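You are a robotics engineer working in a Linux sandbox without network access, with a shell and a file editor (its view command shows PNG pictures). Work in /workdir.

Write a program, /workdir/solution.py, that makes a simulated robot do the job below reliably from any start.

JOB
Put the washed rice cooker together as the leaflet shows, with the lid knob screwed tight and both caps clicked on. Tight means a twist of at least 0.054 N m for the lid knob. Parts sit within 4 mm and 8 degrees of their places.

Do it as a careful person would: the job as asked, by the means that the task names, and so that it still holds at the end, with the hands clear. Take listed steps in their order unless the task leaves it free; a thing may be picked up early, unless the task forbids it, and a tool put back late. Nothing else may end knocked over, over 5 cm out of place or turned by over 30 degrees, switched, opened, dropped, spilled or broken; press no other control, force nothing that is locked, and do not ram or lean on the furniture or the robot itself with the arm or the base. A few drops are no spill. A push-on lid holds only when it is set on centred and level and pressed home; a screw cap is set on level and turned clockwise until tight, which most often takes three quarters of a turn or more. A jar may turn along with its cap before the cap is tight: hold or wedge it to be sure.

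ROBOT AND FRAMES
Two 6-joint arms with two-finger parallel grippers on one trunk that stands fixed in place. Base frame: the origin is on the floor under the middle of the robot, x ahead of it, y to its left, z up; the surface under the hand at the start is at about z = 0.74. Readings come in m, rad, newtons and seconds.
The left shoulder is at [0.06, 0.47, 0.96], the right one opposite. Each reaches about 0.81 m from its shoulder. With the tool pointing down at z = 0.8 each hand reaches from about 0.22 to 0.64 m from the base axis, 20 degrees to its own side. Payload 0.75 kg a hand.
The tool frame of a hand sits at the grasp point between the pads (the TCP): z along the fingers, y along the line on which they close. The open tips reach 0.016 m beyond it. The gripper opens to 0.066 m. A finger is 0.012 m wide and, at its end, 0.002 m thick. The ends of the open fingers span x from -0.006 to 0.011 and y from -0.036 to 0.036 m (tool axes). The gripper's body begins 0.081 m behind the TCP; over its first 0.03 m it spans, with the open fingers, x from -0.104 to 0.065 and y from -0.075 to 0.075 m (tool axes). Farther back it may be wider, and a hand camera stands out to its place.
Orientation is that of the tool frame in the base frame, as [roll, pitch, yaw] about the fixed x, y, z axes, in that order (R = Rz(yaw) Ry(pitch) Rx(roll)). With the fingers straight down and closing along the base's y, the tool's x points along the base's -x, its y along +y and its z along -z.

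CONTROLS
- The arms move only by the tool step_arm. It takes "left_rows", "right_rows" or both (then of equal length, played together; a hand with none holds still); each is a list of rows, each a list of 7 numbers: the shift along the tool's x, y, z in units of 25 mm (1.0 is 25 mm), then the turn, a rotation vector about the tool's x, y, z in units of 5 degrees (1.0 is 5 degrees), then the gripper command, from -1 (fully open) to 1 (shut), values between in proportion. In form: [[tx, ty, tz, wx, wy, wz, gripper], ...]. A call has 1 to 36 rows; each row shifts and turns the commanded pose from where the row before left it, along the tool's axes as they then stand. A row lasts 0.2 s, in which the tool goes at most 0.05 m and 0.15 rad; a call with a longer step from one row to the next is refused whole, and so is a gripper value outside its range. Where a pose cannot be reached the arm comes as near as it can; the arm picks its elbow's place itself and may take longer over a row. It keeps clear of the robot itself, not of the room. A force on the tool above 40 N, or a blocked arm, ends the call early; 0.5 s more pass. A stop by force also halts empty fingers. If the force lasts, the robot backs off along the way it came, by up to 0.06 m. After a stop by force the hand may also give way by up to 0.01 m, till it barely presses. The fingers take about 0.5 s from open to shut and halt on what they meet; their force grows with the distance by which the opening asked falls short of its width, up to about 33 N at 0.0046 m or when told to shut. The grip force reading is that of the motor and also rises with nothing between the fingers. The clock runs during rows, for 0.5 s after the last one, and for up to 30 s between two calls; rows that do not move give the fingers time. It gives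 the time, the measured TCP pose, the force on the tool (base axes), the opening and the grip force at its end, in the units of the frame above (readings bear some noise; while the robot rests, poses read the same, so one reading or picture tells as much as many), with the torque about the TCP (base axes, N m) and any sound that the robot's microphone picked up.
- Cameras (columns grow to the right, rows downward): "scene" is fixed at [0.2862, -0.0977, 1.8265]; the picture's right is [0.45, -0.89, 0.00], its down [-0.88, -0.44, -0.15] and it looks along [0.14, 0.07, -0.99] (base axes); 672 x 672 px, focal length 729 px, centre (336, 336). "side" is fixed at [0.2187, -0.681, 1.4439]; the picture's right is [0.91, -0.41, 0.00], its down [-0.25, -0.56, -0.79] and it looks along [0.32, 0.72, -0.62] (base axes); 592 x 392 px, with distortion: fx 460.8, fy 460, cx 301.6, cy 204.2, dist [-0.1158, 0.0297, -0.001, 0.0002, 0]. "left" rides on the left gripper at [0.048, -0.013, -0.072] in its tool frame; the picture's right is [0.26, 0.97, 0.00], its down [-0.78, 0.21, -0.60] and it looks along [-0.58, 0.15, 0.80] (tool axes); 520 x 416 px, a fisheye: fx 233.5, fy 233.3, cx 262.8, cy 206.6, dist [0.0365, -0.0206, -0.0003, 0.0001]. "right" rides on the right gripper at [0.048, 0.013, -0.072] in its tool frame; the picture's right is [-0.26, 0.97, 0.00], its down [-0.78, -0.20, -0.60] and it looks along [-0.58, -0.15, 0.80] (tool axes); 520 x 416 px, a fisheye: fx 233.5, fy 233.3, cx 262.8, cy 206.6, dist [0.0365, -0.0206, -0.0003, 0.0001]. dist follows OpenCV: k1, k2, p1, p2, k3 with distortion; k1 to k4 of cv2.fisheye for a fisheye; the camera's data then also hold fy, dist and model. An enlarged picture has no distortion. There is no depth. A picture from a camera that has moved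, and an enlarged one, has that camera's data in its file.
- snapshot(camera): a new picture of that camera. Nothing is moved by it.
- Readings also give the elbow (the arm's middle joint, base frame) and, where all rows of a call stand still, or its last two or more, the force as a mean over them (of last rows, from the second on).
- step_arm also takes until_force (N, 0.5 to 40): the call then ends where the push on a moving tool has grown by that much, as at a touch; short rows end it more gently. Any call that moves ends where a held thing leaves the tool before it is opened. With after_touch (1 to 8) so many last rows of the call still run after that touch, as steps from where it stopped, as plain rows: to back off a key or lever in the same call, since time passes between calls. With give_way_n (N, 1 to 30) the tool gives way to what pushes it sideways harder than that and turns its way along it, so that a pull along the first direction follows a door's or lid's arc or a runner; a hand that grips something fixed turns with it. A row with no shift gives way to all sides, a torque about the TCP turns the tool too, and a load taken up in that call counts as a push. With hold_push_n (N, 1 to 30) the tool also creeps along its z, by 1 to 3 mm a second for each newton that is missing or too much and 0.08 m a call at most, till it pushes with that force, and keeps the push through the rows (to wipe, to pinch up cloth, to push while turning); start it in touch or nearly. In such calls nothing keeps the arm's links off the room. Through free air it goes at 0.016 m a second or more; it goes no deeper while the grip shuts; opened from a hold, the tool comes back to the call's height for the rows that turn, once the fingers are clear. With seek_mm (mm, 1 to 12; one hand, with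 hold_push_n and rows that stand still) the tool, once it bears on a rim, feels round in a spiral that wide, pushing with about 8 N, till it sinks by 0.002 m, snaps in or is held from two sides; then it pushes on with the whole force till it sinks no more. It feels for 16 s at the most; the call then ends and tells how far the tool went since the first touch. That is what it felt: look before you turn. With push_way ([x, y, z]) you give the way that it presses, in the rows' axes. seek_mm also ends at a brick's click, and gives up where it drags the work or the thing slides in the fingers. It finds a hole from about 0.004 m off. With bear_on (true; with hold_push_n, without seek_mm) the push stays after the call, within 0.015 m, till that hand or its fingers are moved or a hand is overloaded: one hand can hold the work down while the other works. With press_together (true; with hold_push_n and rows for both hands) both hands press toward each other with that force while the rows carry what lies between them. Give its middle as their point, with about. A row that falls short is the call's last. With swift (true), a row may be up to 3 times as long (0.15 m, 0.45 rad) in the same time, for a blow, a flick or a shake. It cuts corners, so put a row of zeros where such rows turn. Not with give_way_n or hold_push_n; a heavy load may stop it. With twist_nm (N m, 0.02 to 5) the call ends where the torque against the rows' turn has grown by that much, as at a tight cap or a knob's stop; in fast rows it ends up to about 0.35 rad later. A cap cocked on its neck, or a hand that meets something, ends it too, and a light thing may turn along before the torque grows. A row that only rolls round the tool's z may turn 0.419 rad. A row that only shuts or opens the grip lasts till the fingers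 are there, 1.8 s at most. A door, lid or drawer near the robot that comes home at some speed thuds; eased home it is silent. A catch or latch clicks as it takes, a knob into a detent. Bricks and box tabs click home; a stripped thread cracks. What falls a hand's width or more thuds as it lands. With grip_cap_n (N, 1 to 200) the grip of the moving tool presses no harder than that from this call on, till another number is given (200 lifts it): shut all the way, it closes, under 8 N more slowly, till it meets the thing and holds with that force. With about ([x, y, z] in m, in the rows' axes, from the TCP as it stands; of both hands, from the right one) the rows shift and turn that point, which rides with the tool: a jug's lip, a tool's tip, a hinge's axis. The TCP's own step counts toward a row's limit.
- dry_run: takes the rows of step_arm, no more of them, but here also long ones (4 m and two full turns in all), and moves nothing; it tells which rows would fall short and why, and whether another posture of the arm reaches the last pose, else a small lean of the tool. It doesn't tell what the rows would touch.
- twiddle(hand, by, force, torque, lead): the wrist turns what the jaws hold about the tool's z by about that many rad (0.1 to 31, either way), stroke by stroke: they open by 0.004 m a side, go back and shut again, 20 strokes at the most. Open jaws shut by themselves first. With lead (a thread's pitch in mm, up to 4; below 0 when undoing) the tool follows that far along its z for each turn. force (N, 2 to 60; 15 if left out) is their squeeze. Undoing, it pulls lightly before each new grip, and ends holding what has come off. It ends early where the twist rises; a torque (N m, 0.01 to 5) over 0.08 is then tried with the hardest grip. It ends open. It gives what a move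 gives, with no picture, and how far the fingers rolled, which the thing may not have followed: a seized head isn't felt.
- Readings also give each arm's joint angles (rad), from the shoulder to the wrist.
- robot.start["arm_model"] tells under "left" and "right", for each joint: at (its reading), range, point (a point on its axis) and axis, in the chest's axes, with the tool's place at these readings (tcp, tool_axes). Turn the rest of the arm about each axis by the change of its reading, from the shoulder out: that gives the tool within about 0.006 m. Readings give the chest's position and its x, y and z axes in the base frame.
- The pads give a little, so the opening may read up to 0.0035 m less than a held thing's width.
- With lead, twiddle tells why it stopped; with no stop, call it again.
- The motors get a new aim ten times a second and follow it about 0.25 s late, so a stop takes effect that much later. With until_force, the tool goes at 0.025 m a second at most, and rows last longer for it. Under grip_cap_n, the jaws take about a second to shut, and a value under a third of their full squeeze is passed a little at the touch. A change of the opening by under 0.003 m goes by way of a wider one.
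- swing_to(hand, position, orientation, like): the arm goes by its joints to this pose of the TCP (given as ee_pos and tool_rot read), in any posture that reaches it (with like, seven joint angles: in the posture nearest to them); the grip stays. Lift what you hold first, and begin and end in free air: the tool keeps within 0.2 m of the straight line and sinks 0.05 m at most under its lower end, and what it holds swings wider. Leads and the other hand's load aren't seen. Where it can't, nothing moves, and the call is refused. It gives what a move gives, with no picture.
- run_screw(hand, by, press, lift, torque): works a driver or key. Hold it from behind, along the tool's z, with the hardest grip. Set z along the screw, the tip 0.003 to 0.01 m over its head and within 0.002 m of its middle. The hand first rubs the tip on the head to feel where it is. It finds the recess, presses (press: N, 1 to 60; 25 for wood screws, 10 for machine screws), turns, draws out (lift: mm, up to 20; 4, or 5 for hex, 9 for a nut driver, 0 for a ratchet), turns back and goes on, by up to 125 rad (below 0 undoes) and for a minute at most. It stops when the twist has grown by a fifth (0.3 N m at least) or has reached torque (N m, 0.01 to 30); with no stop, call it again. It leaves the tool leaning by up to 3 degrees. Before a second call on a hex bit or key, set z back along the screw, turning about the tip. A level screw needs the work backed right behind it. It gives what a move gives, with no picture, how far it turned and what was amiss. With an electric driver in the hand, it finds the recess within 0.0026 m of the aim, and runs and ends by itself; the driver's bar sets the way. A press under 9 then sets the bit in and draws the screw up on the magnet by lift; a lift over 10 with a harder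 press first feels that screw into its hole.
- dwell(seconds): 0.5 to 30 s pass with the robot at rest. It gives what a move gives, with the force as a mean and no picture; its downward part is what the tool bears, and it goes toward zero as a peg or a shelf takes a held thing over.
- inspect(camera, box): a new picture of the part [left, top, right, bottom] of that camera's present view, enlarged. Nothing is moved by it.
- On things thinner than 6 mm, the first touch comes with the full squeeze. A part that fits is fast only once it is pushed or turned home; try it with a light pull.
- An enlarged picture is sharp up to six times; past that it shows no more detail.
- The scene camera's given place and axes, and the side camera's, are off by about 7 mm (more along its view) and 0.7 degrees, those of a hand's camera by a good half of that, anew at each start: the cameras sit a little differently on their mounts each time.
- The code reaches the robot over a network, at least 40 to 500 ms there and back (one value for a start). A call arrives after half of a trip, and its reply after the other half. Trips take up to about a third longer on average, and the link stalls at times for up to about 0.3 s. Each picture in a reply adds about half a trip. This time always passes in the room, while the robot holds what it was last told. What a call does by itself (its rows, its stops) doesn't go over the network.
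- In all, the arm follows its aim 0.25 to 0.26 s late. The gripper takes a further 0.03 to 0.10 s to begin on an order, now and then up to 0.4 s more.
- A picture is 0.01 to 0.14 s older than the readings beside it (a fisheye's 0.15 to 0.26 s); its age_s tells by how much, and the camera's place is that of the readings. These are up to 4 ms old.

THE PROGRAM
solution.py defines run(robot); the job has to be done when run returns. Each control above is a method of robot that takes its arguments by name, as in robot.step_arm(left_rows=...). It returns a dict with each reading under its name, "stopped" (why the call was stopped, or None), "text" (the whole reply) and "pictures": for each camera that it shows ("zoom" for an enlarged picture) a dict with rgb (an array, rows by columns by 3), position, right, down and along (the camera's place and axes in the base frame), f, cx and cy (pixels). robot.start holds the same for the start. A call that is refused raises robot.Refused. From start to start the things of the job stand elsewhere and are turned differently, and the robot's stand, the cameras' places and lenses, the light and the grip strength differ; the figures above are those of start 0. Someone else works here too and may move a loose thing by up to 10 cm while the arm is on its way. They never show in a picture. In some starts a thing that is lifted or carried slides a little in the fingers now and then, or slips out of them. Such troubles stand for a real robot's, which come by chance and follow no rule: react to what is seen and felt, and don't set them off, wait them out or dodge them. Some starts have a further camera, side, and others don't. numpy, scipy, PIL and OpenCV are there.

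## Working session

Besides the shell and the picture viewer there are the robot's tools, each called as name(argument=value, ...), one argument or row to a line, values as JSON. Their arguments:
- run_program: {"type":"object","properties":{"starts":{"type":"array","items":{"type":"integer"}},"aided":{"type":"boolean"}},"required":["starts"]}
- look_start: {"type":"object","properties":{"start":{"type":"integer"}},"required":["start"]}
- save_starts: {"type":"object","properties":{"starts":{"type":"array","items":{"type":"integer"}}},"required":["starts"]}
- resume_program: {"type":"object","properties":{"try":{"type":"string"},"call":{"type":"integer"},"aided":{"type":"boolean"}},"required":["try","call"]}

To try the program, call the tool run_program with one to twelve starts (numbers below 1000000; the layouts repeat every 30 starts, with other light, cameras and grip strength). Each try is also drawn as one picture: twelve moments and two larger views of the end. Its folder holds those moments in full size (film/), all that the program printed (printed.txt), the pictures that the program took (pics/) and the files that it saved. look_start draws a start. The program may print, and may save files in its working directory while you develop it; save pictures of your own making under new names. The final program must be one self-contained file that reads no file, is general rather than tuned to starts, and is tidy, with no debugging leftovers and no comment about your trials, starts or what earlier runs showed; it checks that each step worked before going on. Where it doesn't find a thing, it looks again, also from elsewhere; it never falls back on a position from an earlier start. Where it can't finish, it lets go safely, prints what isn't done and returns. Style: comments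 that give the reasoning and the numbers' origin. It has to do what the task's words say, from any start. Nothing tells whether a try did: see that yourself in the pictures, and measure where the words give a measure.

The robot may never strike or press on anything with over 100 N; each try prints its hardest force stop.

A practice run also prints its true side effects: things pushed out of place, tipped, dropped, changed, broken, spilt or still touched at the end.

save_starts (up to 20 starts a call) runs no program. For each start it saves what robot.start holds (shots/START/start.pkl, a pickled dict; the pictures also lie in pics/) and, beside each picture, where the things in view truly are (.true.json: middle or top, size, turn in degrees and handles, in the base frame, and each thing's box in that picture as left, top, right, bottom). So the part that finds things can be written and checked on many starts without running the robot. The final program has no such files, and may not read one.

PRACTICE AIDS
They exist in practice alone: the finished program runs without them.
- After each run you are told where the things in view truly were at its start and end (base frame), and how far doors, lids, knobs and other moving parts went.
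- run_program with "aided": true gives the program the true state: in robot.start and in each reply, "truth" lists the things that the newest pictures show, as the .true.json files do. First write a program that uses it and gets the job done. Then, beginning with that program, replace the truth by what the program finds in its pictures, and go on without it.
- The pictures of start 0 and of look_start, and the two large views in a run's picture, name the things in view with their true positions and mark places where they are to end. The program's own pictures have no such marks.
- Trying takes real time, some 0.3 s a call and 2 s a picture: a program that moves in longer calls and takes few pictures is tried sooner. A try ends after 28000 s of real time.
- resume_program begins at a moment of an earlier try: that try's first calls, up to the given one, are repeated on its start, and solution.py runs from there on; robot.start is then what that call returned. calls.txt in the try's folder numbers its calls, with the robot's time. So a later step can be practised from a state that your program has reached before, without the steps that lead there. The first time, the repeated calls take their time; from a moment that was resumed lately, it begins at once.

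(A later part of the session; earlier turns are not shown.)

```bash
cd /workdir && cat src/40_arm.py src/50_things.py src/55_room.py
```

```text
# ---------------------------------------------------------------- arms

# Link lengths from robot.start["arm_model"]: the upper arm is 0.3 m long with a 0.06 m kink.
UPPER_ARM, KINK, FOREARM, HAND = np.hypot(0.3, 0.06), np.arctan2(0.06, 0.3), 0.3, 0.1997
REAL_JOINTS = [0, 1, 3, 4, 5, 6]  # the third of the seven readings is a dummy
# Friction gives each joint a play: half of the way that its aim must go back before it follows (rad, measured).
# The shoulder also hangs below its aim, by so much for each metre that the elbow, the wrist and the tool
# reach out, and its play grows by a share of that.
PLAY = np.array([2.1, 4.5, 6.0, 3.2, 4.0, 3.4]) * 1e-3
SAG_PER_M, PLAY_PER_SAG = (0.015, 0.0184, 0.0173), 0.72
SHOULDER, ELBOW = np.eye(6)[1:3]
PLAY_SHARE = np.array([0.8, 1, 0.25, 0.25, 0.25, 0.25])  # of the play that a small step makes up for; more overshoots
SHOULDER_STIFFNESS = 230  # N m/rad, from the force readings while pressing
# How far the true arm may be from the read one: joint zeros, sag (shoulder, elbow, wrist), base, tool.
ARM_DOUBT = np.r_[0.03, 0.02, 0.02, 0.07, 0.03, 0.03, 0.02, 0.01, 0.01, [0.015] * 3, [0.006] * 3, [0.002] * 3, [0.007] * 3]
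OPEN = 0.066
PAD = np.array([2.5, 0, 10]) * MM  # the middle of the pads' front part, in the tool's axes


def finger_edges(width):
    """The sharp edges of both fingers that the hand's camera sees, measured in its pictures."""
    shape = Shape()
    lines = [((-2.4, 0, 16), (-22.1, 5.5, -40), 24), ((-2.4, 0, 16), (7.3, 0, 16), 6),
             ((7.3, 1.9, 16), (14.6, 17.8, -20), 18)]
    for side in (-1, 1):
        for start, end, count in lines:
            start, end = (np.array([start, end]) * MM + Y * width / 2) * [1, side, 1]
            shape.add_edge(np.linspace(start, end, count + 2)[1:-1], unit(end - start), X, X, 0)
    return shape


def finger_screen(width):
    """A little more than what the fingers hide from the hand's camera."""
    tip = [(-3.4, -0.7, 17), (8.3, -0.7, 17), (8.3, 3, 17), (-3.4, 3, 17),
           (-23, 4.7, -40), (-24, 27, -40), (20, 29.5, -40), (22, 4.7, -40)]
    root = [(-17, 3, -22), (19, 3, -22), (19, 21, -22), (31, 5, -38), (31, 29, -38), (32, 6, -52), (32, 30, -52),
            (-29, 5, -52), (-29, 30, -52), (-20, 7, -85), (20, 7, -85), (-20, 30, -85), (20, 30, -85)]
    shape = Shape()
    for side, corners in itertools.product((-1, 1), (tip, root)):
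        shape.hull((np.array(corners) + Y * width / MM / 2) * [1, side, 1])
    return shape


class Trouble(Exception):
    """A step went wrong in a way that calls for letting go and a fresh look."""


class Arm:
    """One arm. Joints are as they are read; `pose` and `solve` go between them and where the fingers truly are."""

    def __init__(self, robot, name):
        self.robot, self.name = robot, name
        self.sign = -1 if name == 'left' else 1
        model = robot.start['arm_model'][name]
        self.shoulder = np.array(robot.start['chest position']) + model['point'][1]
        self.low, self.high = np.array(model['range'])[REAL_JOINTS].T
        self.low[4] = 0.12  # a wrist that stays bent one way never passes its singular pose
        self.low[2] = 0.51  # the straighter the elbow, the more roughly the robot follows a small step
        self.base, self.mount = np.eye(4), np.eye(4)
        self.sightings, self.rest = [], None
        self.set_errors(np.zeros(len(ARM_DOUBT)))
        self.lead = np.zeros(6)  # how far each joint's aim is ahead of it
        self.balked = 0.0  # the way down that the hand was lately asked and has not gone; it presses by about 0.7 N a mm
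        self.opening, self.heard = OPEN, ''
        self.take_reading(robot.start)
        self.lens = Lens(robot.start['pictures'][name])
        self.camera = inverse(self.read_pose) @ self.lens.pose

    # -- geometry

    def links(self, joints):
        """The elbow, the wrist and the tool's pose of an arm without errors, in the base frame."""
        q = np.moveaxis(joints, -1, 0)
        waist = turns(Z, self.sign * q[0])
        elbow = self.shoulder + UPPER_ARM * (waist @ turns(Y, q[1] + KINK))[..., 2]
        fore = waist @ turns(Y, q[1] + q[2])
        wrist = elbow + FOREARM * fore[..., 2]
        hand = fore @ turns(Z, self.sign * q[3]) @ turns(Y, q[4]) @ turns(Z, self.sign * q[5])
        return elbow, wrist, frame(hand, wrist + HAND * hand[..., 2])

    def unfold(self, pose, straightest=KINK):
        """The joints of an arm without errors for a pose in the base frame, or as near to it as that elbow allows."""
        wrist = pose[..., :3, 3] - HAND * pose[..., :3, 2] - self.shoulder
        span = np.minimum(norm(wrist), abs(UPPER_ARM + FOREARM * np.exp(1j * (straightest - KINK))))
        rise = np.arccos(np.clip((UPPER_ARM ** 2 + span ** 2 - FOREARM ** 2) / (2 * UPPER_ARM * span), -1, 1))
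        bend = np.arccos(np.clip((span ** 2 - UPPER_ARM ** 2 - FOREARM ** 2) / (2 * UPPER_ARM * FOREARM), -1, 1))
        upper = np.arctan2(norm(wrist[..., :2]), wrist[..., 2]) - rise
        hand = (turns(Z, heading(wrist)) @ turns(Y, upper + bend)).swapaxes(-1, -2) @ pose[..., :3, :3]
        return np.stack([self.sign * heading(wrist), upper - KINK, bend + KINK, self.sign * heading(hand[..., 2]),
                         tilt(hand), self.sign * np.arctan2(hand[..., 2, 1], -hand[..., 2, 0])], -1)

    def set_errors(self, errors):
        self.errors = errors
        self.origin = nudged(np.eye(4), errors[9:15]) @ self.base
        self.tool = nudged(np.eye(4), errors[15:])

    def bent(self, joints):
        """What each joint truly has more than it reads: its zero's error and its sag under the arm's weight."""
        upper, fore = joints[..., 1] + KINK, joints[..., 1] + joints[..., 2]
        hand = np.sin(fore) * np.cos(joints[..., 4]) + np.cos(fore) * np.sin(joints[..., 4]) * np.cos(joints[..., 3])
        more = np.zeros(joints.shape) + self.errors[:6]
        more[..., 1] += self.errors[6] * (0.5 * np.sin(upper) + 0.3 * np.sin(fore) - 0.5)
        more[..., 2] += self.errors[7] * (np.sin(fore) - 1 + 0.2 * hand)
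        more[..., 4] += self.errors[8] * hand
        return more

    def pose(self, joints=None):
        joints = self.joints if joints is None else joints
        return self.origin @ self.links(joints + self.bent(joints))[2] @ self.tool

    def solve(self, poses):
        true = self.unfold(inverse(self.origin) @ poses @ inverse(self.tool), self.low[2] - 0.05 + self.errors[2])
        return true - self.bent(true - self.bent(true))

    def room(self, joints):
        """How far the joints are from their ends (rad); below zero is out of reach."""
        return np.minimum(joints - self.low, self.high - joints).min(-1) - 0.04

    def learn(self, joints, fit):
        """Takes in a sighting of the fixed things, which showed them at fit.pose instead of at the origin."""
        # The model can't follow the arm more closely than 0.4 mm and 0.1 degrees at the hand.
        seen = inverse(fit.pose) @ self.pose(joints)
        lever = np.eye(6)
        lever[:3, 3:] = np.cross(seen[:3, 3], np.eye(3))
        doubt = lever @ np.linalg.inv(fit.info + np.eye(6)) @ lever.T + np.diag([0.4 * MM] * 3 + [0.1 * DEG] * 3) ** 2
        self.sightings.append((joints, seen, np.linalg.cholesky(np.linalg.inv(doubt)).T))

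        def misfit(errors):
            self.set_errors(errors)
            return np.concatenate([errors / ARM_DOUBT] + [w @ gap(s, self.pose(q)) for q, s, w in self.sightings])

        self.set_errors(least_squares(misfit, self.errors, x_scale=ARM_DOUBT, loss='soft_l1', f_scale=2.5).x)

    # -- moves

    def take_reading(self, reply):
        self.reply = reply
        # The pose is given more finely than the joints are.
        rotation = Rotation.from_euler('xyz', reply[self.name + '_tool_rot']).as_matrix()
        self.read_pose = frame(rotation, reply[self.name + '_ee_pos'])
        self.joints = self.unfold(self.read_pose)
        self.width = reply[self.name + '_width']

    def reaches(self, joints):
        """How far the elbow, the wrist and the tool stand out from the shoulder."""
        elbow, wrist, tool = self.links(joints)
        outward = turns(Z, self.sign * joints[..., 0])[..., 0]
        return np.stack([dot(p - self.shoulder, outward) for p in (elbow, wrist, tool[..., :3, 3])], -1)

    def sag(self, joints):
        return (self.reaches(joints) @ SAG_PER_M)[..., None] * SHOULDER

    def play(self, joints):
        return PLAY + PLAY_PER_SAG * self.sag(joints)

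    def strain(self, joints, push):
        """The further lead of the shoulder that presses the hand down by so many newtons."""
        return push * self.reaches(joints)[..., 2:] / SHOULDER_STIFFNESS * SHOULDER

    def row(self, step=np.zeros(6)):
        return [*map(float, step[:3] / 0.025), *map(float, step[3:] / (5 * DEG)), float(1 - 2 * self.opening / OPEN)]

    def send(self, rows, **options):
        for first in range(0, len(rows), 36):
            self.take_reading(self.robot.step_arm(**{self.name + '_rows': rows[first:first + 36]}, **options))
            self.heard += ' '.join(line for line in self.reply['text'].splitlines() if line.startswith('heard'))
            if self.reply['stopped'] or 'out of reach' in self.reply['text']:
                self.lead = self.sag(self.joints)  # both set the aim to the reading
                raise Trouble(self.reply['stopped'] or 'the arm fell short')

    def follow(self, path, pace=0.045, rest=2, push=0.0, **options):
        """Goes through the joint postures of the path, at most `pace` metres a row, making up for the joints' play."""
        start, self.balked = self.joints, 0.0
        path = np.vstack([start, np.clip(path, self.low - 0.06 * ELBOW, self.high)])
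        path = np.vstack([start] + [np.linspace(a, b, int(abs(b - a).max() / 0.02) + 2)[1:]
                                    for a, b in zip(path, path[1:])])
        turned, slacks = start, [np.clip(self.lead / self.play(start), -1, 1)]
        for joints in path[1:]:
            moved = abs(joints - turned) > 3e-4
            slacks.append(np.where(moved, np.sign(joints - turned), slacks[-1]))
            turned = np.where(moved, joints, turned)
        aims = path + self.play(path) * slacks + self.strain(path, push)
        self.drive(np.vstack([start + self.lead, aims[1:]]), pace, rest, **options)
        play = self.play(self.joints)
        self.lead = np.where(SHOULDER * push, self.lead, np.clip(self.lead, -play, play))
        # A shoulder that has just moved freely is at the end of its play, however wide that is here.
        way, since = slacks[-1][1], np.flatnonzero(np.r_[True, np.array(slacks)[1:, 1] != slacks[-1][1]])[-1]
        asked, went = way * (path[-1, 1] - path[since, 1]), way * (self.joints[1] - path[since, 1])
        if not push and went > max(2e-3, min(0.5 * asked, 0.008)):
            self.lead[1] = way * play[1]

    def drive(self, aims, pace, rest, **options):
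        """Leads the joints' aims through these postures, of which the first is the present aim."""
        last, aims = aims[-1], aims - self.sag(aims)
        poses = self.links(aims)[2]
        steps = np.array([gap(a, b) for a, b in zip(poses, poses[1:])])
        cost = np.max([norm(steps[:, :3]) / pace, norm(steps[:, 3:]) / min(0.14, 6 * pace),
                       abs(np.diff(aims, axis=0)).max(1) / 0.2], 0)
        way = np.r_[0, np.cumsum(cost + 1e-9)]
        # The first and the last row of a long way are half as long, which spares what is carried a jolt.
        sizes = np.ones(int(np.ceil(way[-1]))) if way[-1] < 3 else np.r_[0.5, np.ones(int(way[-1])), 0.5]
        marks = np.r_[0, np.cumsum(sizes)] / sizes.sum() * way[-1]
        poses = self.links(np.column_stack([np.interp(marks, way, column) for column in aims.T]))[2]
        rows = [self.row(gap(np.eye(4), inverse(a) @ b)) for a, b in zip(poses, poses[1:])]
        self.send(rows + [self.row()] * rest, **options)
        self.lead = last - self.joints

    def rates(self, point):
        """The step (see nudged) of a point of the tool for each radian of each joint, as columns."""
        poses = self.pose(self.joints + np.vstack([np.zeros(6), 1e-5 * np.eye(6)])) @ shift(point)
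        return np.column_stack([gap(poses[0], pose) for pose in poses[1:]]) / 1e-5

    def miss(self, goal, point):
        return gap(self.pose() @ shift(point), goal @ shift(point))

    def creep(self, miss, point, far=False, push=0.0, gain=1.0):
        """Adds to the joints' aims what makes up a small miss (see nudged) of a point of the tool.

        The shoulder has so much play that it serves only to come down from afar and to press by `push` newtons.
        The other joints do the rest at the cost of a slight tilt: a degree weighs as much as half a millimetre.
        """
        weights = np.array([1, 1, 0.35] + [0.1 if far else 0.03] * 3)
        rates = weights[:, None] * self.rates(point)
        for free in (1 - SHOULDER * (not far), 1 - SHOULDER):
            change = np.linalg.lstsq(np.vstack([rates * free, 0.012 * np.eye(6)]), np.r_[weights * miss, np.zeros(6)], rcond=None)[0]
            if change[1] >= 0:
                break
        play = self.play(self.joints)
        lead = np.where(abs(change) > 3e-4, np.sign(change) * play, self.lead)
        # An idle shoulder's aim is drawn back into its play, where the robot's own unrest can't move it.
        lead[1] = (play + self.strain(self.joints, push))[1] if push or change[1] > 3e-4 else min(lead[1], play[1] - 0.008)
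        step = np.where(SHOULDER, 1, gain) * change + PLAY_SHARE * (lead - self.lead)
        height, asked = carry(self.pose(), point)[2], -gain * miss[2]
        self.drive(self.joints + self.lead + np.outer([0, 1], step), 0.008, 2)
        went = height - carry(self.pose(), point)[2]
        self.lead, self.balked = lead, max(self.balked * (went < 0.4 * abs(asked)) + asked - max(went, 0), 0)

    def ease(self, point):
        """Takes back the steps down that the hand could not follow, and with them its push."""
        if self.balked > 2 * MM:
            self.creep(np.r_[Z * self.balked, 0, 0, 0], point)

    def lower(self, goal, point, height=0.0, within=0.8 * MM, way=Z, floor=-np.inf):
        """Comes down along a way, in ever shorter steps, till a point of the tool is that high over its place at the goal.

        Every step lands a millimetre or so off by chance, so less is asked after some. A point that gets
        below the height `floor` has slipped into its place, and is left there.
        """
        for count in range(12):
            miss = self.miss(goal, point)
            above, aside, slack = -miss[2] - height, miss[:3] - way * miss[2], max(0.25 + 0.15 * count, 1)
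            if -miss[2] < floor or (max(abs(above) / (1.5 * MM), norm(aside) / within) < slack and norm(miss[3:]) < 4 * DEG):
                break
            if self.balked > 0.012:
                self.ease(point)
                raise Trouble('something is in the way')
            far = above > 4 * MM
            miss[:3] = aside - way * (min(0.6 * above, 0.03) if far else above)
            self.creep(miss, point, far, gain=0.8)
        return self.miss(goal, point)

    def sink(self, goal, point, free):
        """Goes down till a point of the tool is at its place or rests on something, and gives the height left.

        Below the height `free` nothing is expected before the goal, so the steps are longer there.
        """
        for count in range(24):
            miss = self.miss(goal, point)
            height = -miss[2]
            if height < 1 * MM or self.balked > 6 * MM:
                break
            far = 7 * MM < height < free and self.balked < 4 * MM
            miss[2] = -min(0.6 * height, 0.01) if far else -min(height + 1 * MM, 3.5 * MM)
            if count < 4 and height > free + 3 * MM and norm(miss[:2]) > 1.2 * MM:
                miss[2] = 0  # so far aside it would land on the rim
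            self.creep(miss, point, far)
            note('   sink', self.miss(goal, point) * 1e3, 'balk %.1f' % (self.balked * 1e3), 'Fz', self.reply[self.name + '_contact_force'][2])
        self.ease(point)
        return height

    def line(self, pose, **options):
        """Goes straight to the pose."""
        here = self.pose()
        self.follow(self.solve(between(here, pose, int(norm(gap(here, pose)[:3]) / 0.01) + 1)), **options)

    def set_fingers(self, opening, **options):
        self.opening = float(np.clip(opening, 0, OPEN))
        self.send([self.row()] * 2, **options)

    def check_hold(self, width):
        """The pads give by up to 3.5 mm; empty fingers shut to almost nothing, and press just as hard."""
        if not (max(width - 4.5 * MM, 0.8 * MM) < self.width < width + 2.5 * MM and self.reply[self.name + '_grasp_force'] > 10):
            raise Trouble('the fingers do not hold it')

    def grip(self, width):
        self.set_fingers(0)
        if self.reply[self.name + '_grasp_force'] < 20:  # the gripper is sometimes slow to begin
            self.set_fingers(0)
        self.check_hold(width)

    # -- the hand's camera

    def eye_pose(self, tool=None):
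        return (self.pose() if tool is None else tool) @ self.mount @ self.camera

    def view(self, box=None):
        """A picture, placed by the arm's model."""
        if box is None:
            reply = self.robot.snapshot(camera=self.name)
        else:
            reply = self.robot.inspect(camera=self.name, box=[int(b) for b in box])
        view = View(reply['pictures'][self.name if box is None else 'zoom'])
        view.pose, view.tool = self.eye_pose(), self.pose()
        view.screens = [(finger_screen(self.width), view.tool)]
        return view

    def close_view(self, point=None, radius=None):
        """An enlarged picture of a ball in the world, if the camera has it in view. Without a ball, the whole picture."""
        if point is None:
            return self.view()
        self.lens.pose = self.eye_pose()
        box = self.lens.box_around(point, radius)
        return None if box is None else self.view(box)

    def find_fingers(self):
        """The camera sits a few millimetres off on its mount; the fingers in its pictures tell how."""
        views, shapes = [], []
        for opening in (0.028, OPEN):
            self.set_fingers(opening)
            view = self.view(FINGER_BOX)
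            view.pose, view.screens = inverse(self.pose()) @ view.pose, []
            views.append(view)
            shapes.append(finger_edges(self.width))
        spread = [6 * MM] * 3 + [0.4 * DEG] * 3
        starts = [pose for depth in range(-16, 17, 4) for _, pose in
                  slides(views[0], shapes[0], shift(unit(PAD - views[0].eye) * depth * MM), 14 * MM, 2)]
        fit = max((refine(views, shapes, start, spread, (20, 14, 9, 6, 4, 3), np.eye(4)) for start in starts),
                  key=lambda f: f.score)
        if fit.score > 0.4:
            self.mount = inverse(fit.pose) @ self.mount
        return fit


FINGER_BOX = (150, 90, 380, 320)  # the part of a hand's picture that holds the open fingers


# ---------------------------------------------------------------- the things
# The world's origin is the middle of the cooker's foot, with x from its switch to its back and z up.
# All sizes (mm) were measured in the cameras' pictures. A part's own axes are those of the world when it is in place.

def cooker_shape():
    shape = Shape().lathe([(0, 0), (72, 0), (80.2, 20), (80.2, 99.1, 0), (78.9, 105, 0), (66.8, 105, 0), (63.9, 102, 0),
                           (63.9, 49.5), (59.7, 49.5, 0), (0, 49.5)], count=128)
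    shape.block(cuboid(-110, -70, -30.3, 30.3, 17.7, 42.2), 2)  # the switch's panel
    shape.block(cuboid(-97.5, -95.3, -7.2, 7.2, 42.2, 52), 0.3, spacing=1)  # the switch's blade
    shape.block(cuboid(-24, 24, 84.8, 117, 46.5, 65.5), 0.4, hollow=cuboid(-21.1, 21.1, 87.8, 114, 50, 65.5))  # tray
    shape.block(cuboid(-14, 14, -95, -76, 41, 50), 0.8)  # the tongue's foot
    tongue = [(-7.9, 50), (7.9, 50), (7.9, 74.1), (5.15, 78.2), (-5.15, 78.2), (-7.9, 74.1)]
    return shape.block([[(x, y, z) for x, z in tongue] for y in (-89.6, -86)], 0.3, spacing=1)


def with_board(shape):
    return shape.block(cuboid(-230, 100, -310, 310, -10, 0), 1, spacing=6)


def switch_cap_shape():
    return Shape().block(cuboid(-7.5, 7.5, -13, 13, 0, 14.6), 0.7, cuboid(-1.75, 1.75, -7.8, 7.8, 0, 10), spacing=0.8)


def cup_shape():
    return Shape().block(cuboid(-20, 20, -12, 12, 0, 38), 0.4, cuboid(-17, 17, -9, 9, 4, 38), spacing=1.2)


def pot_shape():
    return Shape().lathe([(0, 0), (60.3, 0, 1), (60.3, 75), (66, 75, 0), (66, 78, 0), (58.2, 78, 0), (58.2, 3), (0, 3)],
                         count=96)


def basket_shape():
    return Shape().lathe([(0, 0), (56.1, 0, 0), (56.1, 23.7), (66, 23.7, 0), (66, 27, 0), (53.4, 27, 0), (53.4, 4), (8, 4),
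                          (8, 36, 1.5), (0, 36)], count=96)


def lid_shape():
    shape = Shape().lathe([(0, 0), (51.5, 0), (51.5, 6), (67, 6, 0), (67, 10, 0), (53.9, 10, 0), (32, 20), (12.2, 24.5),
                           (12.2, 27, 0.5), (0, 27)], count=96)
    shape.lathe([(2.55, 26), (2.55, 38, 0.8), (0, 38)], count=16)  # the stud
    return shape.lathe([(10, 14), (10, 23, 0.5), (5.6, 23), (5.6, 32, 0.3), (3, 32, 0), (3, 27)], at=(37.5, 0), count=32)


def vent_shape():
    """The lid's vent alone, from the height at which its cap sits."""
    return Shape().lathe([(10, -9), (10, 0, 0.5), (5.6, 0), (5.6, 9, 0.3), (3, 9, 0), (3, 4)], count=32)


def knob_shape():
    return Shape().lathe([(3.3, 14), (3.3, 0, 0), (16, 0, 0.5), (16, 22, 3.3), (0, 22)], count=64)


def vent_cap_shape():
    return Shape().lathe([(6, 10), (6, 0, 0), (9.5, 0, 0.5), (9.5, 14, 1), (0, 14)], count=48)


def holder_shape():
    shape = Shape().block(cuboid(-28, 28, -10, 10, 0, 42), 0.4, cuboid(-25, 25, -7, 7, 4, 42), spacing=1.2)
    return shape.block(cuboid(-11.6, 11.6, 10, 18, 0, 30), 0.4, cuboid(-8.6, 8.6, 10.01, 15, 0, 30), spacing=1.2)


def paddle_shape(stood=False):
    blade = [(-23, 0), (23, 0), (23, 44), (8.5, 70), (-8.5, 70), (-23, 44)]
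    handle = [(-8.5, 70), (8.5, 70), (10.3, 141), (6.3, 145), (-6.3, 145), (-10.3, 141)]
    shape = stand_shape() if stood else Shape()
    for outline in (blade, handle):
        shape.block([[(x, y, z + 2 * stood) for x, z in outline] for y in (-4.5, 4.5)], 1.5)
    return shape


def stand_shape():
    return Shape().block(cuboid(-30.3, 30.3, -11.3, 11.3, 0, 32), 0.4, cuboid(-24.5, 24.5, -5.8, 5.8, 2, 32))


# ---------------------------------------------------------------- keeping clear

class Thing:
    """A shape at a pose in the world."""

    home, order = np.eye(4), 1

    def __init__(self, name, shape, pose=None):
        self.name, self.shape, self.pose = name, shape, pose
        self.low, self.high = shape.skin.min(0), shape.skin.max(0)
        self.middle = (self.low + self.high) / 2
        self.radius = norm(shape.skin - self.middle).max()

    def at(self, pose):
        twin = copy.copy(self)
        twin.pose = pose
        return twin

    @property
    def centre(self):
        return carry(self.pose, self.middle)


def finger_points():
    """Points on the finger on the +y side when shut, from its cross-sections (z; x from, to; y from, to)."""
    sections = np.array([(16, -2.4, 7.3, 0, 2), (0, -8, 11.5, 1.6, 9), (-20, -15, 19, 3.5, 19), (-38, -22, 31, 5.3, 29),
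                         (-52, -29, 32, 6, 30), (-81, -20, 20, 7, 30)])
    points = []
    for z in (16, 13, 10, 6, 2, -2, -7, -12, -18, -24, -31, -38, -45, -52, -62, -72):
        x0, x1, y0, y1 = (np.interp(-z, -sections[:, 0], column) for column in sections.T[1:])
        points += [(x, y, z) for x in np.linspace(x0, x1, 3 if z > -10 else 4) for y in (y0, y1)]
        points += [(x, (y0 + y1) / 2, z) for x in (x0, x1) if z < -10]
    return np.array(points) * MM


FINGER = finger_points()
# The rest of the hand as balls (x, y, z, radius): rails, motor, wrist, the bracket at the back, and the camera.
PALM = np.array([(x, y, -94, 18) for x in (-5, 5) for y in range(-60, 61, 20)] +
                [(-12, 0, -120, 38), (-8, 0, -160, 38), (0, 0, -200, 42)] +
                [(x, y, -122, 24) for x in (-55, -78, -100) for y in (-10, 10)] +
                [(x, y, z, 14) for x, z in ((50, -76), (52, -96), (32, -92)) for y in (-14, 0, 14)]) * MM


def hand_balls(opening, load=None):
    """The hand, and what it holds (a thing posed in the tool's axes), as rows of x, y, z and radius."""
    points = [(FINGER + Y * opening / 2) * [1, side, 1] for side in (-1, 1)]
    if load is not None:
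        points.append(carry(load.pose, load.shape.skin))
    return np.vstack([np.pad(np.vstack(points), ((0, 0), (0, 1))), PALM])


def clearance(poses, balls, things, enough=0.03):
    """For each of a stack of poses, the least distance of the balls from the things, up to `enough`."""
    points = carry(poses, balls[:, :3])
    radii = np.broadcast_to(balls[:, 3], points.shape[:2])
    least = np.full(points.shape[:2], enough)
    extent = (norm(balls[:, :3]) + balls[:, 3]).max()
    for thing in things:
        if (norm(poses[:, :3, 3] - thing.centre) < thing.radius + extent + enough).any():
            local = carry(inverse(thing.pose), points)
            near = np.maximum(thing.low - local, local - thing.high).max(-1) - radii < least
            if near.any():
                least[near] = np.minimum(least[near], thing.shape.distance(local[near]) - radii[near])
    return least.min(1)
```

```bash
cd /workdir && cat src/60_cell.py src/70_plan.py
```

```text
# ---------------------------------------------------------------- finding the cooker and the arms' errors

BOARD_HEIGHT = 0.75  # the board is 10 mm thick and lies on a surface at about 0.74 m
WORK_AREA = (0.26, -0.32), (0.7, 0.36)  # what the hands reach of that surface, in the base frame


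class Cell:
    """The robot with its cameras, in the cooker's world."""

    def __init__(self, robot):
        self.robot = robot
        self.arms = [Arm(robot, name) for name in ('left', 'right')]
        self.cooker, self.fixed = cooker_shape(), with_board(cooker_shape())
        self.things = {'cooker': Thing('cooker', self.cooker, np.eye(4)),
                       'board': Thing('board', with_board(Shape()), np.eye(4)),
                       'table': Thing('table', Shape().block(cuboid(-800, 800, -900, 900, -60, -10), spacing=0), np.eye(4))}
        self.scene_fix = np.eye(4)
        self.scene_lens = Lens(robot.start['pictures']['scene'])
        self.scene_given = self.scene_lens.pose
        for arm in self.arms:
            arm.rest = self.rest_joints(arm)

    def scene_view(self, point=None, radius=None):
        if point is None:
            view = View(self.robot.snapshot(camera='scene')['pictures']['scene'])
        else:
            box = self.scene_lens.box_around(np.asarray(point, float), radius)
            if box is None:
                return None
            view = View(self.robot.inspect(camera='scene', box=box)['pictures']['zoom'])
        view.pose = self.scene_fix @ view.pose
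        return view

    def rest_joints(self, arm):
        """Folded beside the board, and swung outward if the scene camera looks in from that side."""
        eye = self.scene_given[:3, 3]
        sights = unit(np.array(list(itertools.product(*np.linspace(*WORK_AREA, 12).T, [BOARD_HEIGHT]))) - eye)

        def cost(joints):
            elbow, wrist, tool = arm.links(joints)
            body = np.vstack([np.linspace(elbow, wrist, 8), carry(tool, hand_balls(OPEN)[::4, :3])]) - eye
            return (norm(np.cross(body[:, None], sights)).min(0) < 0.035).mean() + 0.06 * abs(joints[0])

        folded = arm.unfold(tool_pose(arm.shoulder + [0.24, 0.02 * arm.sign, 0.1], 0.0))
        return min((folded - swing * DEG * np.eye(6)[0] for swing in (0, 30, 60, 90)), key=cost)

    def parked(self, arm):
        return abs(arm.joints - arm.rest).max() < 0.2

    def park(self, arm):
        if not self.parked(arm):
            self.travel(arm, arm.rest)

    def find_cooker(self, radius):
        """Sets the world's origin from the scene camera, searching in tiles of that radius. Tells whether it could."""
        view = self.scene_view()
        spread = [0.02] * 3 + [0.7 * DEG, 0.7 * DEG, 0.3]
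        tiles = itertools.product(np.arange(0.38, 0.76, 1.7 * radius), np.arange(-0.26, 0.36, 1.7 * radius), [BOARD_HEIGHT])
        spots = sorted((spot for tile in tiles for spot in slides(view, self.cooker, shift(tile), radius, 1, level=True)),
                       key=lambda s: -s[0])
        spots = [refine([view], self.cooker, pose, spread, (8, 5, 3)) for _, pose in spots[:6]]
        for spot in sorted(spots, key=lambda f: -f.score)[:3]:
            views = [self.scene_view(spot.pose[:3, 3] + 0.06 * Z, 0.15), view]
            fits = [refine(views[:1], self.cooker, frame(turns(Z, yaw), spot.pose[:3, 3]), spread, (14, 9, 6, 4))
                    for yaw in np.arange(-180, 180, 12) * DEG]
            fit = refine(views, self.fixed, max(fits, key=lambda f: f.score).pose, spread, (10, 7, 5, 3, 3))
            note('find cooker', round(fit.score, 2), gap(np.eye(4), fit.pose) * 1e3); self.cookerfit = fit
            if fit.score > 0.3:
                break
        else:
            return False
        self.scene_fix = inverse(fit.pose) @ self.scene_fix
        self.scene_lens.pose = self.scene_fix @ self.scene_given
        level = frame(turns(Z, heading(fit.pose[:3, 0])), [*fit.pose[:2, 3], BOARD_HEIGHT])
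        for arm in self.arms:
            arm.base = inverse(level)
            arm.set_errors(arm.errors)
        # The robot's own trunk, as dry runs near it show it.
        self.things['trunk'] = Thing('trunk', Shape().block(cuboid(-200, 195, -700, 700, 500, 820), spacing=0), inverse(level))
        return True

    def sight_cooker(self, arm, wide):
        """Finds the cooker and the board in the hand's pictures, and teaches the arm's model."""
        view = arm.view()
        spread = [0.03] * 3 + [0.1] * 3
        about = shift(arm.pose()[:3, 3])
        tilts = [np.zeros(3)] + [axis * 4 * DEG * way for axis in (X, Y, Z) for way in (-1, 1) if wide]
        starts = [pose for lean in tilts for _, pose in
                  slides(view, self.cooker, about @ spin(lean) @ inverse(about), 0.035 if wide else 0.02, 2 - wide)]
        fits = [refine([view], self.cooker, start, spread, (12, 8, 6, 4, 3)) for start in starts]
        fit = max(fits, key=lambda f: f.score, default=None)
        close = fit and fit.score > 0.25 and arm.close_view(carry(fit.pose, 0.06 * Z), 0.125)
        if not close:
            return None
        # The board's edges run beside the table's, so they come in only when the cooker alone has said where they are.
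        fit = max((refine([close], self.cooker, fit.pose @ spin(Z * yaw * DEG), spread, (12, 8, 6, 4, 3))
                   for yaw in ((0, -5, 5, -10, 10) if wide else (0, -3, 3))), key=lambda f: f.score)
        fit = refine([close, view], self.fixed, fit.pose, spread, (4, 3, 3))
        if fit.score < 0.3:
            return None
        arm.learn(arm.joints, fit)
        return fit

    def calibrate(self, arm, looks=5):
        """Looks at the cooker from postures that differ as much as they can."""
        course = heading(-carry(arm.origin, arm.shoulder))
        sight = unit(np.array([-0.15, 0, 1]))  # from the camera, clear of the fingers
        poses = np.array([tool_pose(0.06 * Z, course + swing * DEG, lean * DEG) @ spin(X * roll * DEG) @
                          shift(-arm.camera[:3, 3] - sight * away)
                          for swing in range(-150, 181, 30) for lean in (-35, -15, 10, 30, 45) for roll in (-20, 0, 20)
                          for away in (0.25, 0.3)])
        joints = arm.solve(poses)
        # Until the arm is known it may be 3 cm off; the paddle stands 0.147 m high.
        lowest = carry(poses, hand_balls(OPEN)[:, :3])[..., 2].min(1)
        joints = joints[(arm.room(joints) > 0.15) & (lowest > 0.185) & (abs(joints[:, 3]) < 1.3)]
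        chosen = joints[norm(joints[:, 3:] - [0, 0.9, 0]).argmin()]
        arm.follow([chosen], rest=2)
        fit = arm.find_fingers()
        note(arm.name, 'fingers', fit.score, gap(np.eye(4), arm.mount) * 1e3, len(joints))
        apart = np.full(len(joints), np.inf)
        for _ in range(2 * looks):
            fit = self.sight_cooker(arm, wide=len(arm.sightings) < 3)
            note(arm.name, 'look', chosen, fit and (round(fit.score, 2), gap(np.eye(4), fit.pose) * 1e3))
            if len(arm.sightings) >= looks:
                break
            apart = np.minimum(apart, norm((joints - chosen) * [2, 2, 1, 1, 1, 0.4]))
            chosen = joints[apart.argmax()]
            self.travel(arm, chosen)
        note(arm.errors * 1e3)
        note(np.array([gap(s, arm.pose(q)) for q, s, w in arm.sightings]) * 1e3)

    def obstacles(self, *without):
        return [t for t in self.things.values() if t.pose is not None and t.name not in without]

    def travel(self, arm, goal, load=None, pace=0.045, rest=2):
        """Goes through free air to a posture, by way of raised postures where the direct way is too tight."""
        things, balls = self.obstacles(load and load.name), hand_balls(max(arm.opening, arm.width), load)
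        ends = np.array([arm.joints, goal])

        def raised(joints, height):
            pose = shift(Z * height) @ arm.pose(joints)
            inward = unit((carry(arm.origin, arm.shoulder) - pose[:3, 3]) * [1, 1, 0])
            options = arm.solve(shift(np.arange(0, 0.2, 0.01)[:, None] * inward) @ pose)
            return options[np.minimum(arm.room(options), 0).argmax()]

        def worth(way):
            path = np.vstack([np.linspace(a, b, int(abs(b - a).max() / 0.04) + 2) for a, b in zip(way, way[1:])])
            poses = arm.pose(path)
            free = clearance(poses, balls, things)
            # Near its ends the way needn't be freer than they are.
            need = np.minimum(*[free[i] + 0.25 * norm(poses[:, :3, 3] - poses[i, :3, 3]) - 2 * MM for i in (0, -1)])
            return (free - np.minimum(need, 0.025)).min()

        best = -np.inf, None
        for first, last in ((0, 0), (0.04, 0.04), (0.1, 0.04), (0.04, 0.1), (0.1, 0.1), (0.18, 0.1), (0.1, 0.18), (0.2, 0.2)):
            way = [ends[0], raised(ends[0], first), raised(ends[1], last), ends[1]] if first else list(ends)
            way.insert(-1, goal - 0.025 * np.eye(6)[1])  # the shoulder's last move is downward, as its next will be
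            best = max(best, (worth(way), way), key=lambda b: b[0])
            if best[0] >= 0:
                break
        arm.follow(best[1][1:], pace=pace, rest=rest)


# ---------------------------------------------------------------- parts and the ways to take them

class Part(Thing):
    """A loose part: where it belongs, how far it slides in there, and the ways to take it.

    `order` is its symmetry about z (24 for a round part). A hold is (point, closing axis, width, cost) in the
    part's axes and mm; the hand may come to it from any side around the closing axis. `rests` are the quarter
    turns that lay it on its other sides, and `proud` is how far above its place it is let go.
    """

    def __init__(self, name, shape, base, home, depth, order, holds, rests=(), proud=0.0):
        super().__init__(name, shape)
        self.base, self.home, self.order = base, shift(np.array(home) * MM), order
        self.depth, self.proud = (depth - proud) * MM, proud * MM
        self.lies_flat = False  # on the board or the table, which fixes its height and tilt
        self.rests = [np.eye(3)] + [turn(axis * 90 * DEG) for axis in rests]
        self.likes = frame(turns(Z, np.arange(order) * 2 * np.pi / order))  # the turns under which it looks the same
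        grasps, widths, costs = [], [], []
        for point, axis, width, cost in holds:
            for way, angle in itertools.product((1, -1), np.arange(-180, 180, 7.5) * DEG):
                along = turns(axis, angle) @ unit(axis * axis[2] - Z)
                axes = np.column_stack([np.cross(way * axis, along), way * axis, along])
                grasp = frame(axes, np.array(point) * MM - axes @ PAD)
                free = [clearance(grasp[None], hand_balls(opening), [self.at(np.eye(4))])[0]
                        for opening in (width * MM, min(width * MM + 0.012, OPEN))]
                margin = (1.5 if width < 4 else 0.5) * MM  # held by its wall, a box has a finger inside it
                if free[0] > -1.6 * MM and free[1] > margin and (rests or abs(angle) < 92 * DEG):
                    grasps.append(grasp), widths.append(width * MM), costs.append(cost)
        self.grasps = self.likes @ np.array(grasps)[:, None]  # row i holds grasp i at each of those turns
        self.widths, self.costs = np.array(widths), np.array(costs, float)

    def resting(self, rotation, place):
        """The pose in which it lies, so turned, with its middle over that place."""
        centre = rotation @ self.middle
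        return frame(rotation, place - [centre[0], centre[1], (self.shape.skin @ rotation[2]).min()])

    def offset(self, pose, goal):
        """The step (see nudged) from a goal to the pose, or to the nearest one that looks the same."""
        step = min((gap(goal, like) for like in pose @ self.likes), key=lambda s: norm(s[3:]))
        return step * [1, 1, 1, 1, 1, self.order <= 2]

    def shun(self, row):
        """Makes a grasp that has failed, and those much like it, dearer."""
        unlike = norm((self.grasps[:, 0] - self.grasps[row, 0])[:, :3].reshape(-1, 12))
        self.costs += 2 * np.exp(-(unlike / 0.3) ** 2)


def around(count):
    return turns(Z, np.arange(count) * np.pi / count) @ Y


def make_parts():
    """In the leaflet's order. The pot is held across its wall and flange, and the lid by its stud."""
    return [
        Part('switch cap', switch_cap_shape(), 'cooker', (-96.4, 0, 42.2), 10, 2,
             [((0, 0, 10.5), Y, 26, 0), ((0, 0, 10.5), X, 15, 0), ((-3, 0, 9.5), Y, 26, 1), ((3, 0, 9.5), Y, 26, 1),
              ((0, -7, 10.5), X, 15, 1), ((0, 7, 10.5), X, 15, 1)], (X, Y, 2 * X), proud=2),
        Part('drip cup', cup_shape(), 'cooker', (0, 100.9, 50), 16, 2,
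             [((0, 0, 29), X, 40, 0), ((0, 0, 29), Y, 24, 0), ((-11, 0, 30), Y, 24, 0.5), ((11, 0, 30), Y, 24, 0.5),
              ((0, 10.5, 32), Y, 3, 2), ((-8, 10.5, 32), Y, 3, 2.5), ((8, 10.5, 32), Y, 3, 2.5)], (X, Y, 2 * X)),
        Part('inner pot', pot_shape(), 'cooker', (0, 0, 45), 60, 24, [((0, 61.3, 70), turn(-12 * DEG * X) @ Y, 7, 0)]),
        Part('steam basket', basket_shape(), 'inner pot', (0, 0, 99.3), 24, 24, [((0, 0, 28), Y, 16.2, 0)]),
        Part('lid', lid_shape(), 'steam basket', (0, 0, 120.3), 6, 1, [((0, 0, 35.6), axis, 5, 0) for axis in around(12)]),
        Part('lid knob', knob_shape(), 'lid', (0, 0, 147.3), 11, 24, [((0, 0, 14), Y, 32, 0)], (Y, 2 * Y), proud=3),
        Part('vent cap', vent_cap_shape(), 'lid', (37.5, 0, 143.3), 9, 24, [((0, 0, 11.5), Y, 19, 0)], (Y, 2 * Y), proud=2),
        Part('paddle holder', holder_shape(), 'cooker', (0, -100.3, 50), 29, 1,
             [((0, -1, 32), X, 56, 0.5), ((0, 0, 37), Y, 20, 0.5), ((-19, 0, 33), Y, 20, 0.5), ((19, 0, 33), Y, 20, 0.5),
              ((0, -8.5, 36), Y, 3, 2), ((-15, -8.5, 36), Y, 3, 2.5), ((15, -8.5, 36), Y, 3, 2.5)], (X, -X, Y, -Y, 2 * X)),
        # The holder droops outward. A paddle that stands near its outer wall leans least.
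        Part('paddle', paddle_shape(), 'paddle holder', (0, -101.3, 54), 39, 2,
             [((0, 0, 92), Y, 9, 0), ((0, 0, 92), X, 18, 0.5), ((0, 0, 125), Y, 9, 1.5), ((0, 0, 125), X, 20, 2),
              ((0, -4, 92), X, 18, 2), ((0, 4, 92), X, 18, 2)], (X,)),
    ]


# ---------------------------------------------------------------- planning

# How much wider than a part the fingers open: to take it, where there is room and at the least, and to let it go.
WIDE_GAP, TIGHT_GAP, DROP_GAP = 0.016, 0.007, 0.004
VENT_LIMIT = 4.5  # a dearer move than this is too cramped for the tight fit of the vent cap
MOVE_COST = 6.0  # of laying a part down on the way, against the costs of awkward grasps (about 1 each)


def way_out(tool):
    """The steepest way, per metre of height, on which the fingers pass what lies between them."""
    way = Z - tool[..., 2, 1:2] * tool[..., :3, 1]
    return way / np.maximum(way[..., 2:], 0.4)


def backed(tool, height):
    return shift(way_out(tool) * height) @ tool


class Choices:
    """What each grasp of a part at one pose costs one arm; infinite where it is out of reach or would hit something."""

    def __init__(self, arm, part, pose, taking, rise):
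        self.arm, self.part, self.pose, self.taking, self.rise = arm, part, pose, taking, rise
        self.tools = pose @ part.grasps
        self.cost = np.full(self.tools.shape[:2], np.inf)
        lean = np.pi - tilt(self.tools)
        able = (lean < 95 * DEG) & (abs(self.tools[..., 2, 1]) < 0.8)
        joints = arm.solve(self.tools[able])
        room = np.minimum(arm.room(joints), arm.room(arm.solve(shift(Z * rise) @ self.tools[able])))
        cost = ((lean[able] / (45 * DEG)) ** 2 + (np.maximum(0.4 - room, 0) / 0.25) ** 2 +
                (joints[:, 3] / 1.8) ** 2 + (joints[:, 5] / 2.6) ** 4)
        # Beside the board lie packets and dishes up to 30 mm high, which the hand's body had better keep over.
        palm = carry(self.tools[able], PALM[:, :3])
        lowest = np.where(abs(palm[..., 1]) + PALM[:, 3] > 0.34, palm[..., 2] - PALM[:, 3], 1).min(-1)
        cost += (np.maximum(0.045 - lowest, 0) / 0.012) ** 2
        self.cost[able] = np.where(room > 0, cost, np.inf)
        self.cost += part.costs[:, None] / 2
        self.checked = np.isinf(self.cost)

    def check(self, row, things):
        """Adds what tight room costs for one row of grasps."""
        todo = ~self.checked[row]
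        opening = min(self.part.widths[row] + (TIGHT_GAP if self.taking else DROP_GAP), OPEN)
        poses = np.concatenate([backed(self.tools[row, todo], height) for height in (0, 0.012, self.rise)])
        free = clearance(poses, hand_balls(opening), things, 0.01).reshape(3, -1).min(0)
        self.cost[row, todo] += np.where(free > 0.8 * MM, (np.maximum(6 * MM - free, 0) / (4 * MM)) ** 2, np.inf)
        self.checked[row] = True


class Move:
    """One arm takes a part with one grasp and sets it down."""

    def __init__(self, take, put, row):
        self.arm, self.width, self.row = take.arm, take.part.widths[row], row
        self.cost = take.cost[row].min() + put.cost[row].min()
        self.grasp = take.part.grasps[row, take.cost[row].argmin()]
        self.pick, self.drop = take.tools[row, take.cost[row].argmin()], put.tools[row, put.cost[row].argmin()]
        self.goal = self.drop @ inverse(self.grasp)


def station(arms, part, pose, rise):
    return [[Choices(arm, part, pose, taking, rise) for taking in (True, False)] for arm in arms]


def cheapest(stations, things, most=3):
    """The cheapest chain of moves from the first station to the last, by way of any others.

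    A station is a list of (taking, putting) choices, one pair for each arm. Room is checked only for the
    grasps that the cheapest chain would use, until that chain has none left unchecked.
    """
    costs = np.array([[[c.cost.min(1) for c in pair] for pair in pairs] for pairs in stations])
    while True:
        take, put = (costs[:, :, k].reshape(len(stations), -1) for k in (0, 1))
        reached, steps, best = np.r_[0, np.full(len(stations) - 1, np.inf)], [], (np.inf, 0)
        for count in range(1, most + 1):
            held = reached[:, None] + take
            laid = held.min(0) + put
            steps.append((held.argmin(0), laid.argmin(1)))
            reached = laid.min(1) + MOVE_COST
            best = min(best, (reached[-1], count))
            reached[-1] = np.inf
        if np.isinf(best[0]):
            return []
        chain, end = [], len(stations) - 1
        for sources, grasps in steps[best[1] - 1::-1]:
            chain.insert(0, (sources[grasps[end]], end, *divmod(grasps[end], costs.shape[-1])))
            end = chain[0][0]
        fresh = [(stop, arm, k, row) for *ends, arm, row in chain for k, stop in enumerate(ends)
                 if not stations[stop][arm][k].checked[row].all()]
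        if not fresh:
            return [Move(stations[a][arm][0], stations[b][arm][1], row) for a, b, arm, row in chain]
        for stop, arm, k, row in fresh:
            stations[stop][arm][k].check(row, things)
            costs[stop, arm, k, row] = stations[stop][arm][k].cost[row].min()


def free_spots(part, things, count=5):
    """Places on the board, well apart, with the most room around them and near the middle between the arms."""
    grid = np.array([(x, y, 0) for x in np.arange(-0.21, 0.08, 0.005) for y in np.arange(-0.29, 0.29, 0.01)])
    reach = norm(part.shape.skin[:, :2] - part.middle[:2]).max()
    standing = [t for t in things if t.name not in ('board', 'table')]
    column = np.array([(0, 0, z, 0) for z in (0.004, 0.02, 0.04)])
    free = clearance(shift(grid), column, standing, 0.15) - reach
    on_board = np.minimum(grid[:, 0] + 0.23, 0.1 - grid[:, 0]).clip(None, 0.31 - abs(grid[:, 1])) > 0.018 + 0.25 * reach
    worth = np.where(on_board & (free > 7 * MM), np.minimum(free, 0.05) - 0.12 * norm(grid[:, :2] - [-0.17, 0]), -np.inf)
    spots = []
    while len(spots) < count and np.isfinite(worth.max()):
        spots.append(grid[worth.argmax()])
        worth[norm(grid - spots[-1]) < 0.07] = -np.inf
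    return spots


def plan(arms, part, things, goal):
    """The moves that bring a part to its goal, directly or by laying it on the board to turn it or hand it over."""
    first, last = station(arms, part, part.pose, 0.04), station(arms, part, goal, part.depth + 0.01)
    moves = cheapest([first, last], things, most=1)
    if moves and moves[0].cost < MOVE_COST + 2:
        return moves
    yaws = turns(Z, np.arange(24 // part.order) * 15 * DEG)
    rests = part.rests if tilt(part.pose) > 60 * DEG else part.rests[:1]
    stops = [station(arms, part, part.resting(yaw @ rest, spot), 0.03) for spot in free_spots(part, things)
             for rest in rests if rest[2, 2] > -0.9
             for yaw in (yaws if rest[2, 2] > 0.9 else turns(Z, np.arange(12) * 30 * DEG))]
    if part.name == 'lid':  # it sits on the basket at any turn
        stops += [station(arms, part, goal @ frame(yaw), part.depth + 0.01) for yaw in yaws[1:]]
    return cheapest([first] + stops + [last], things)
```

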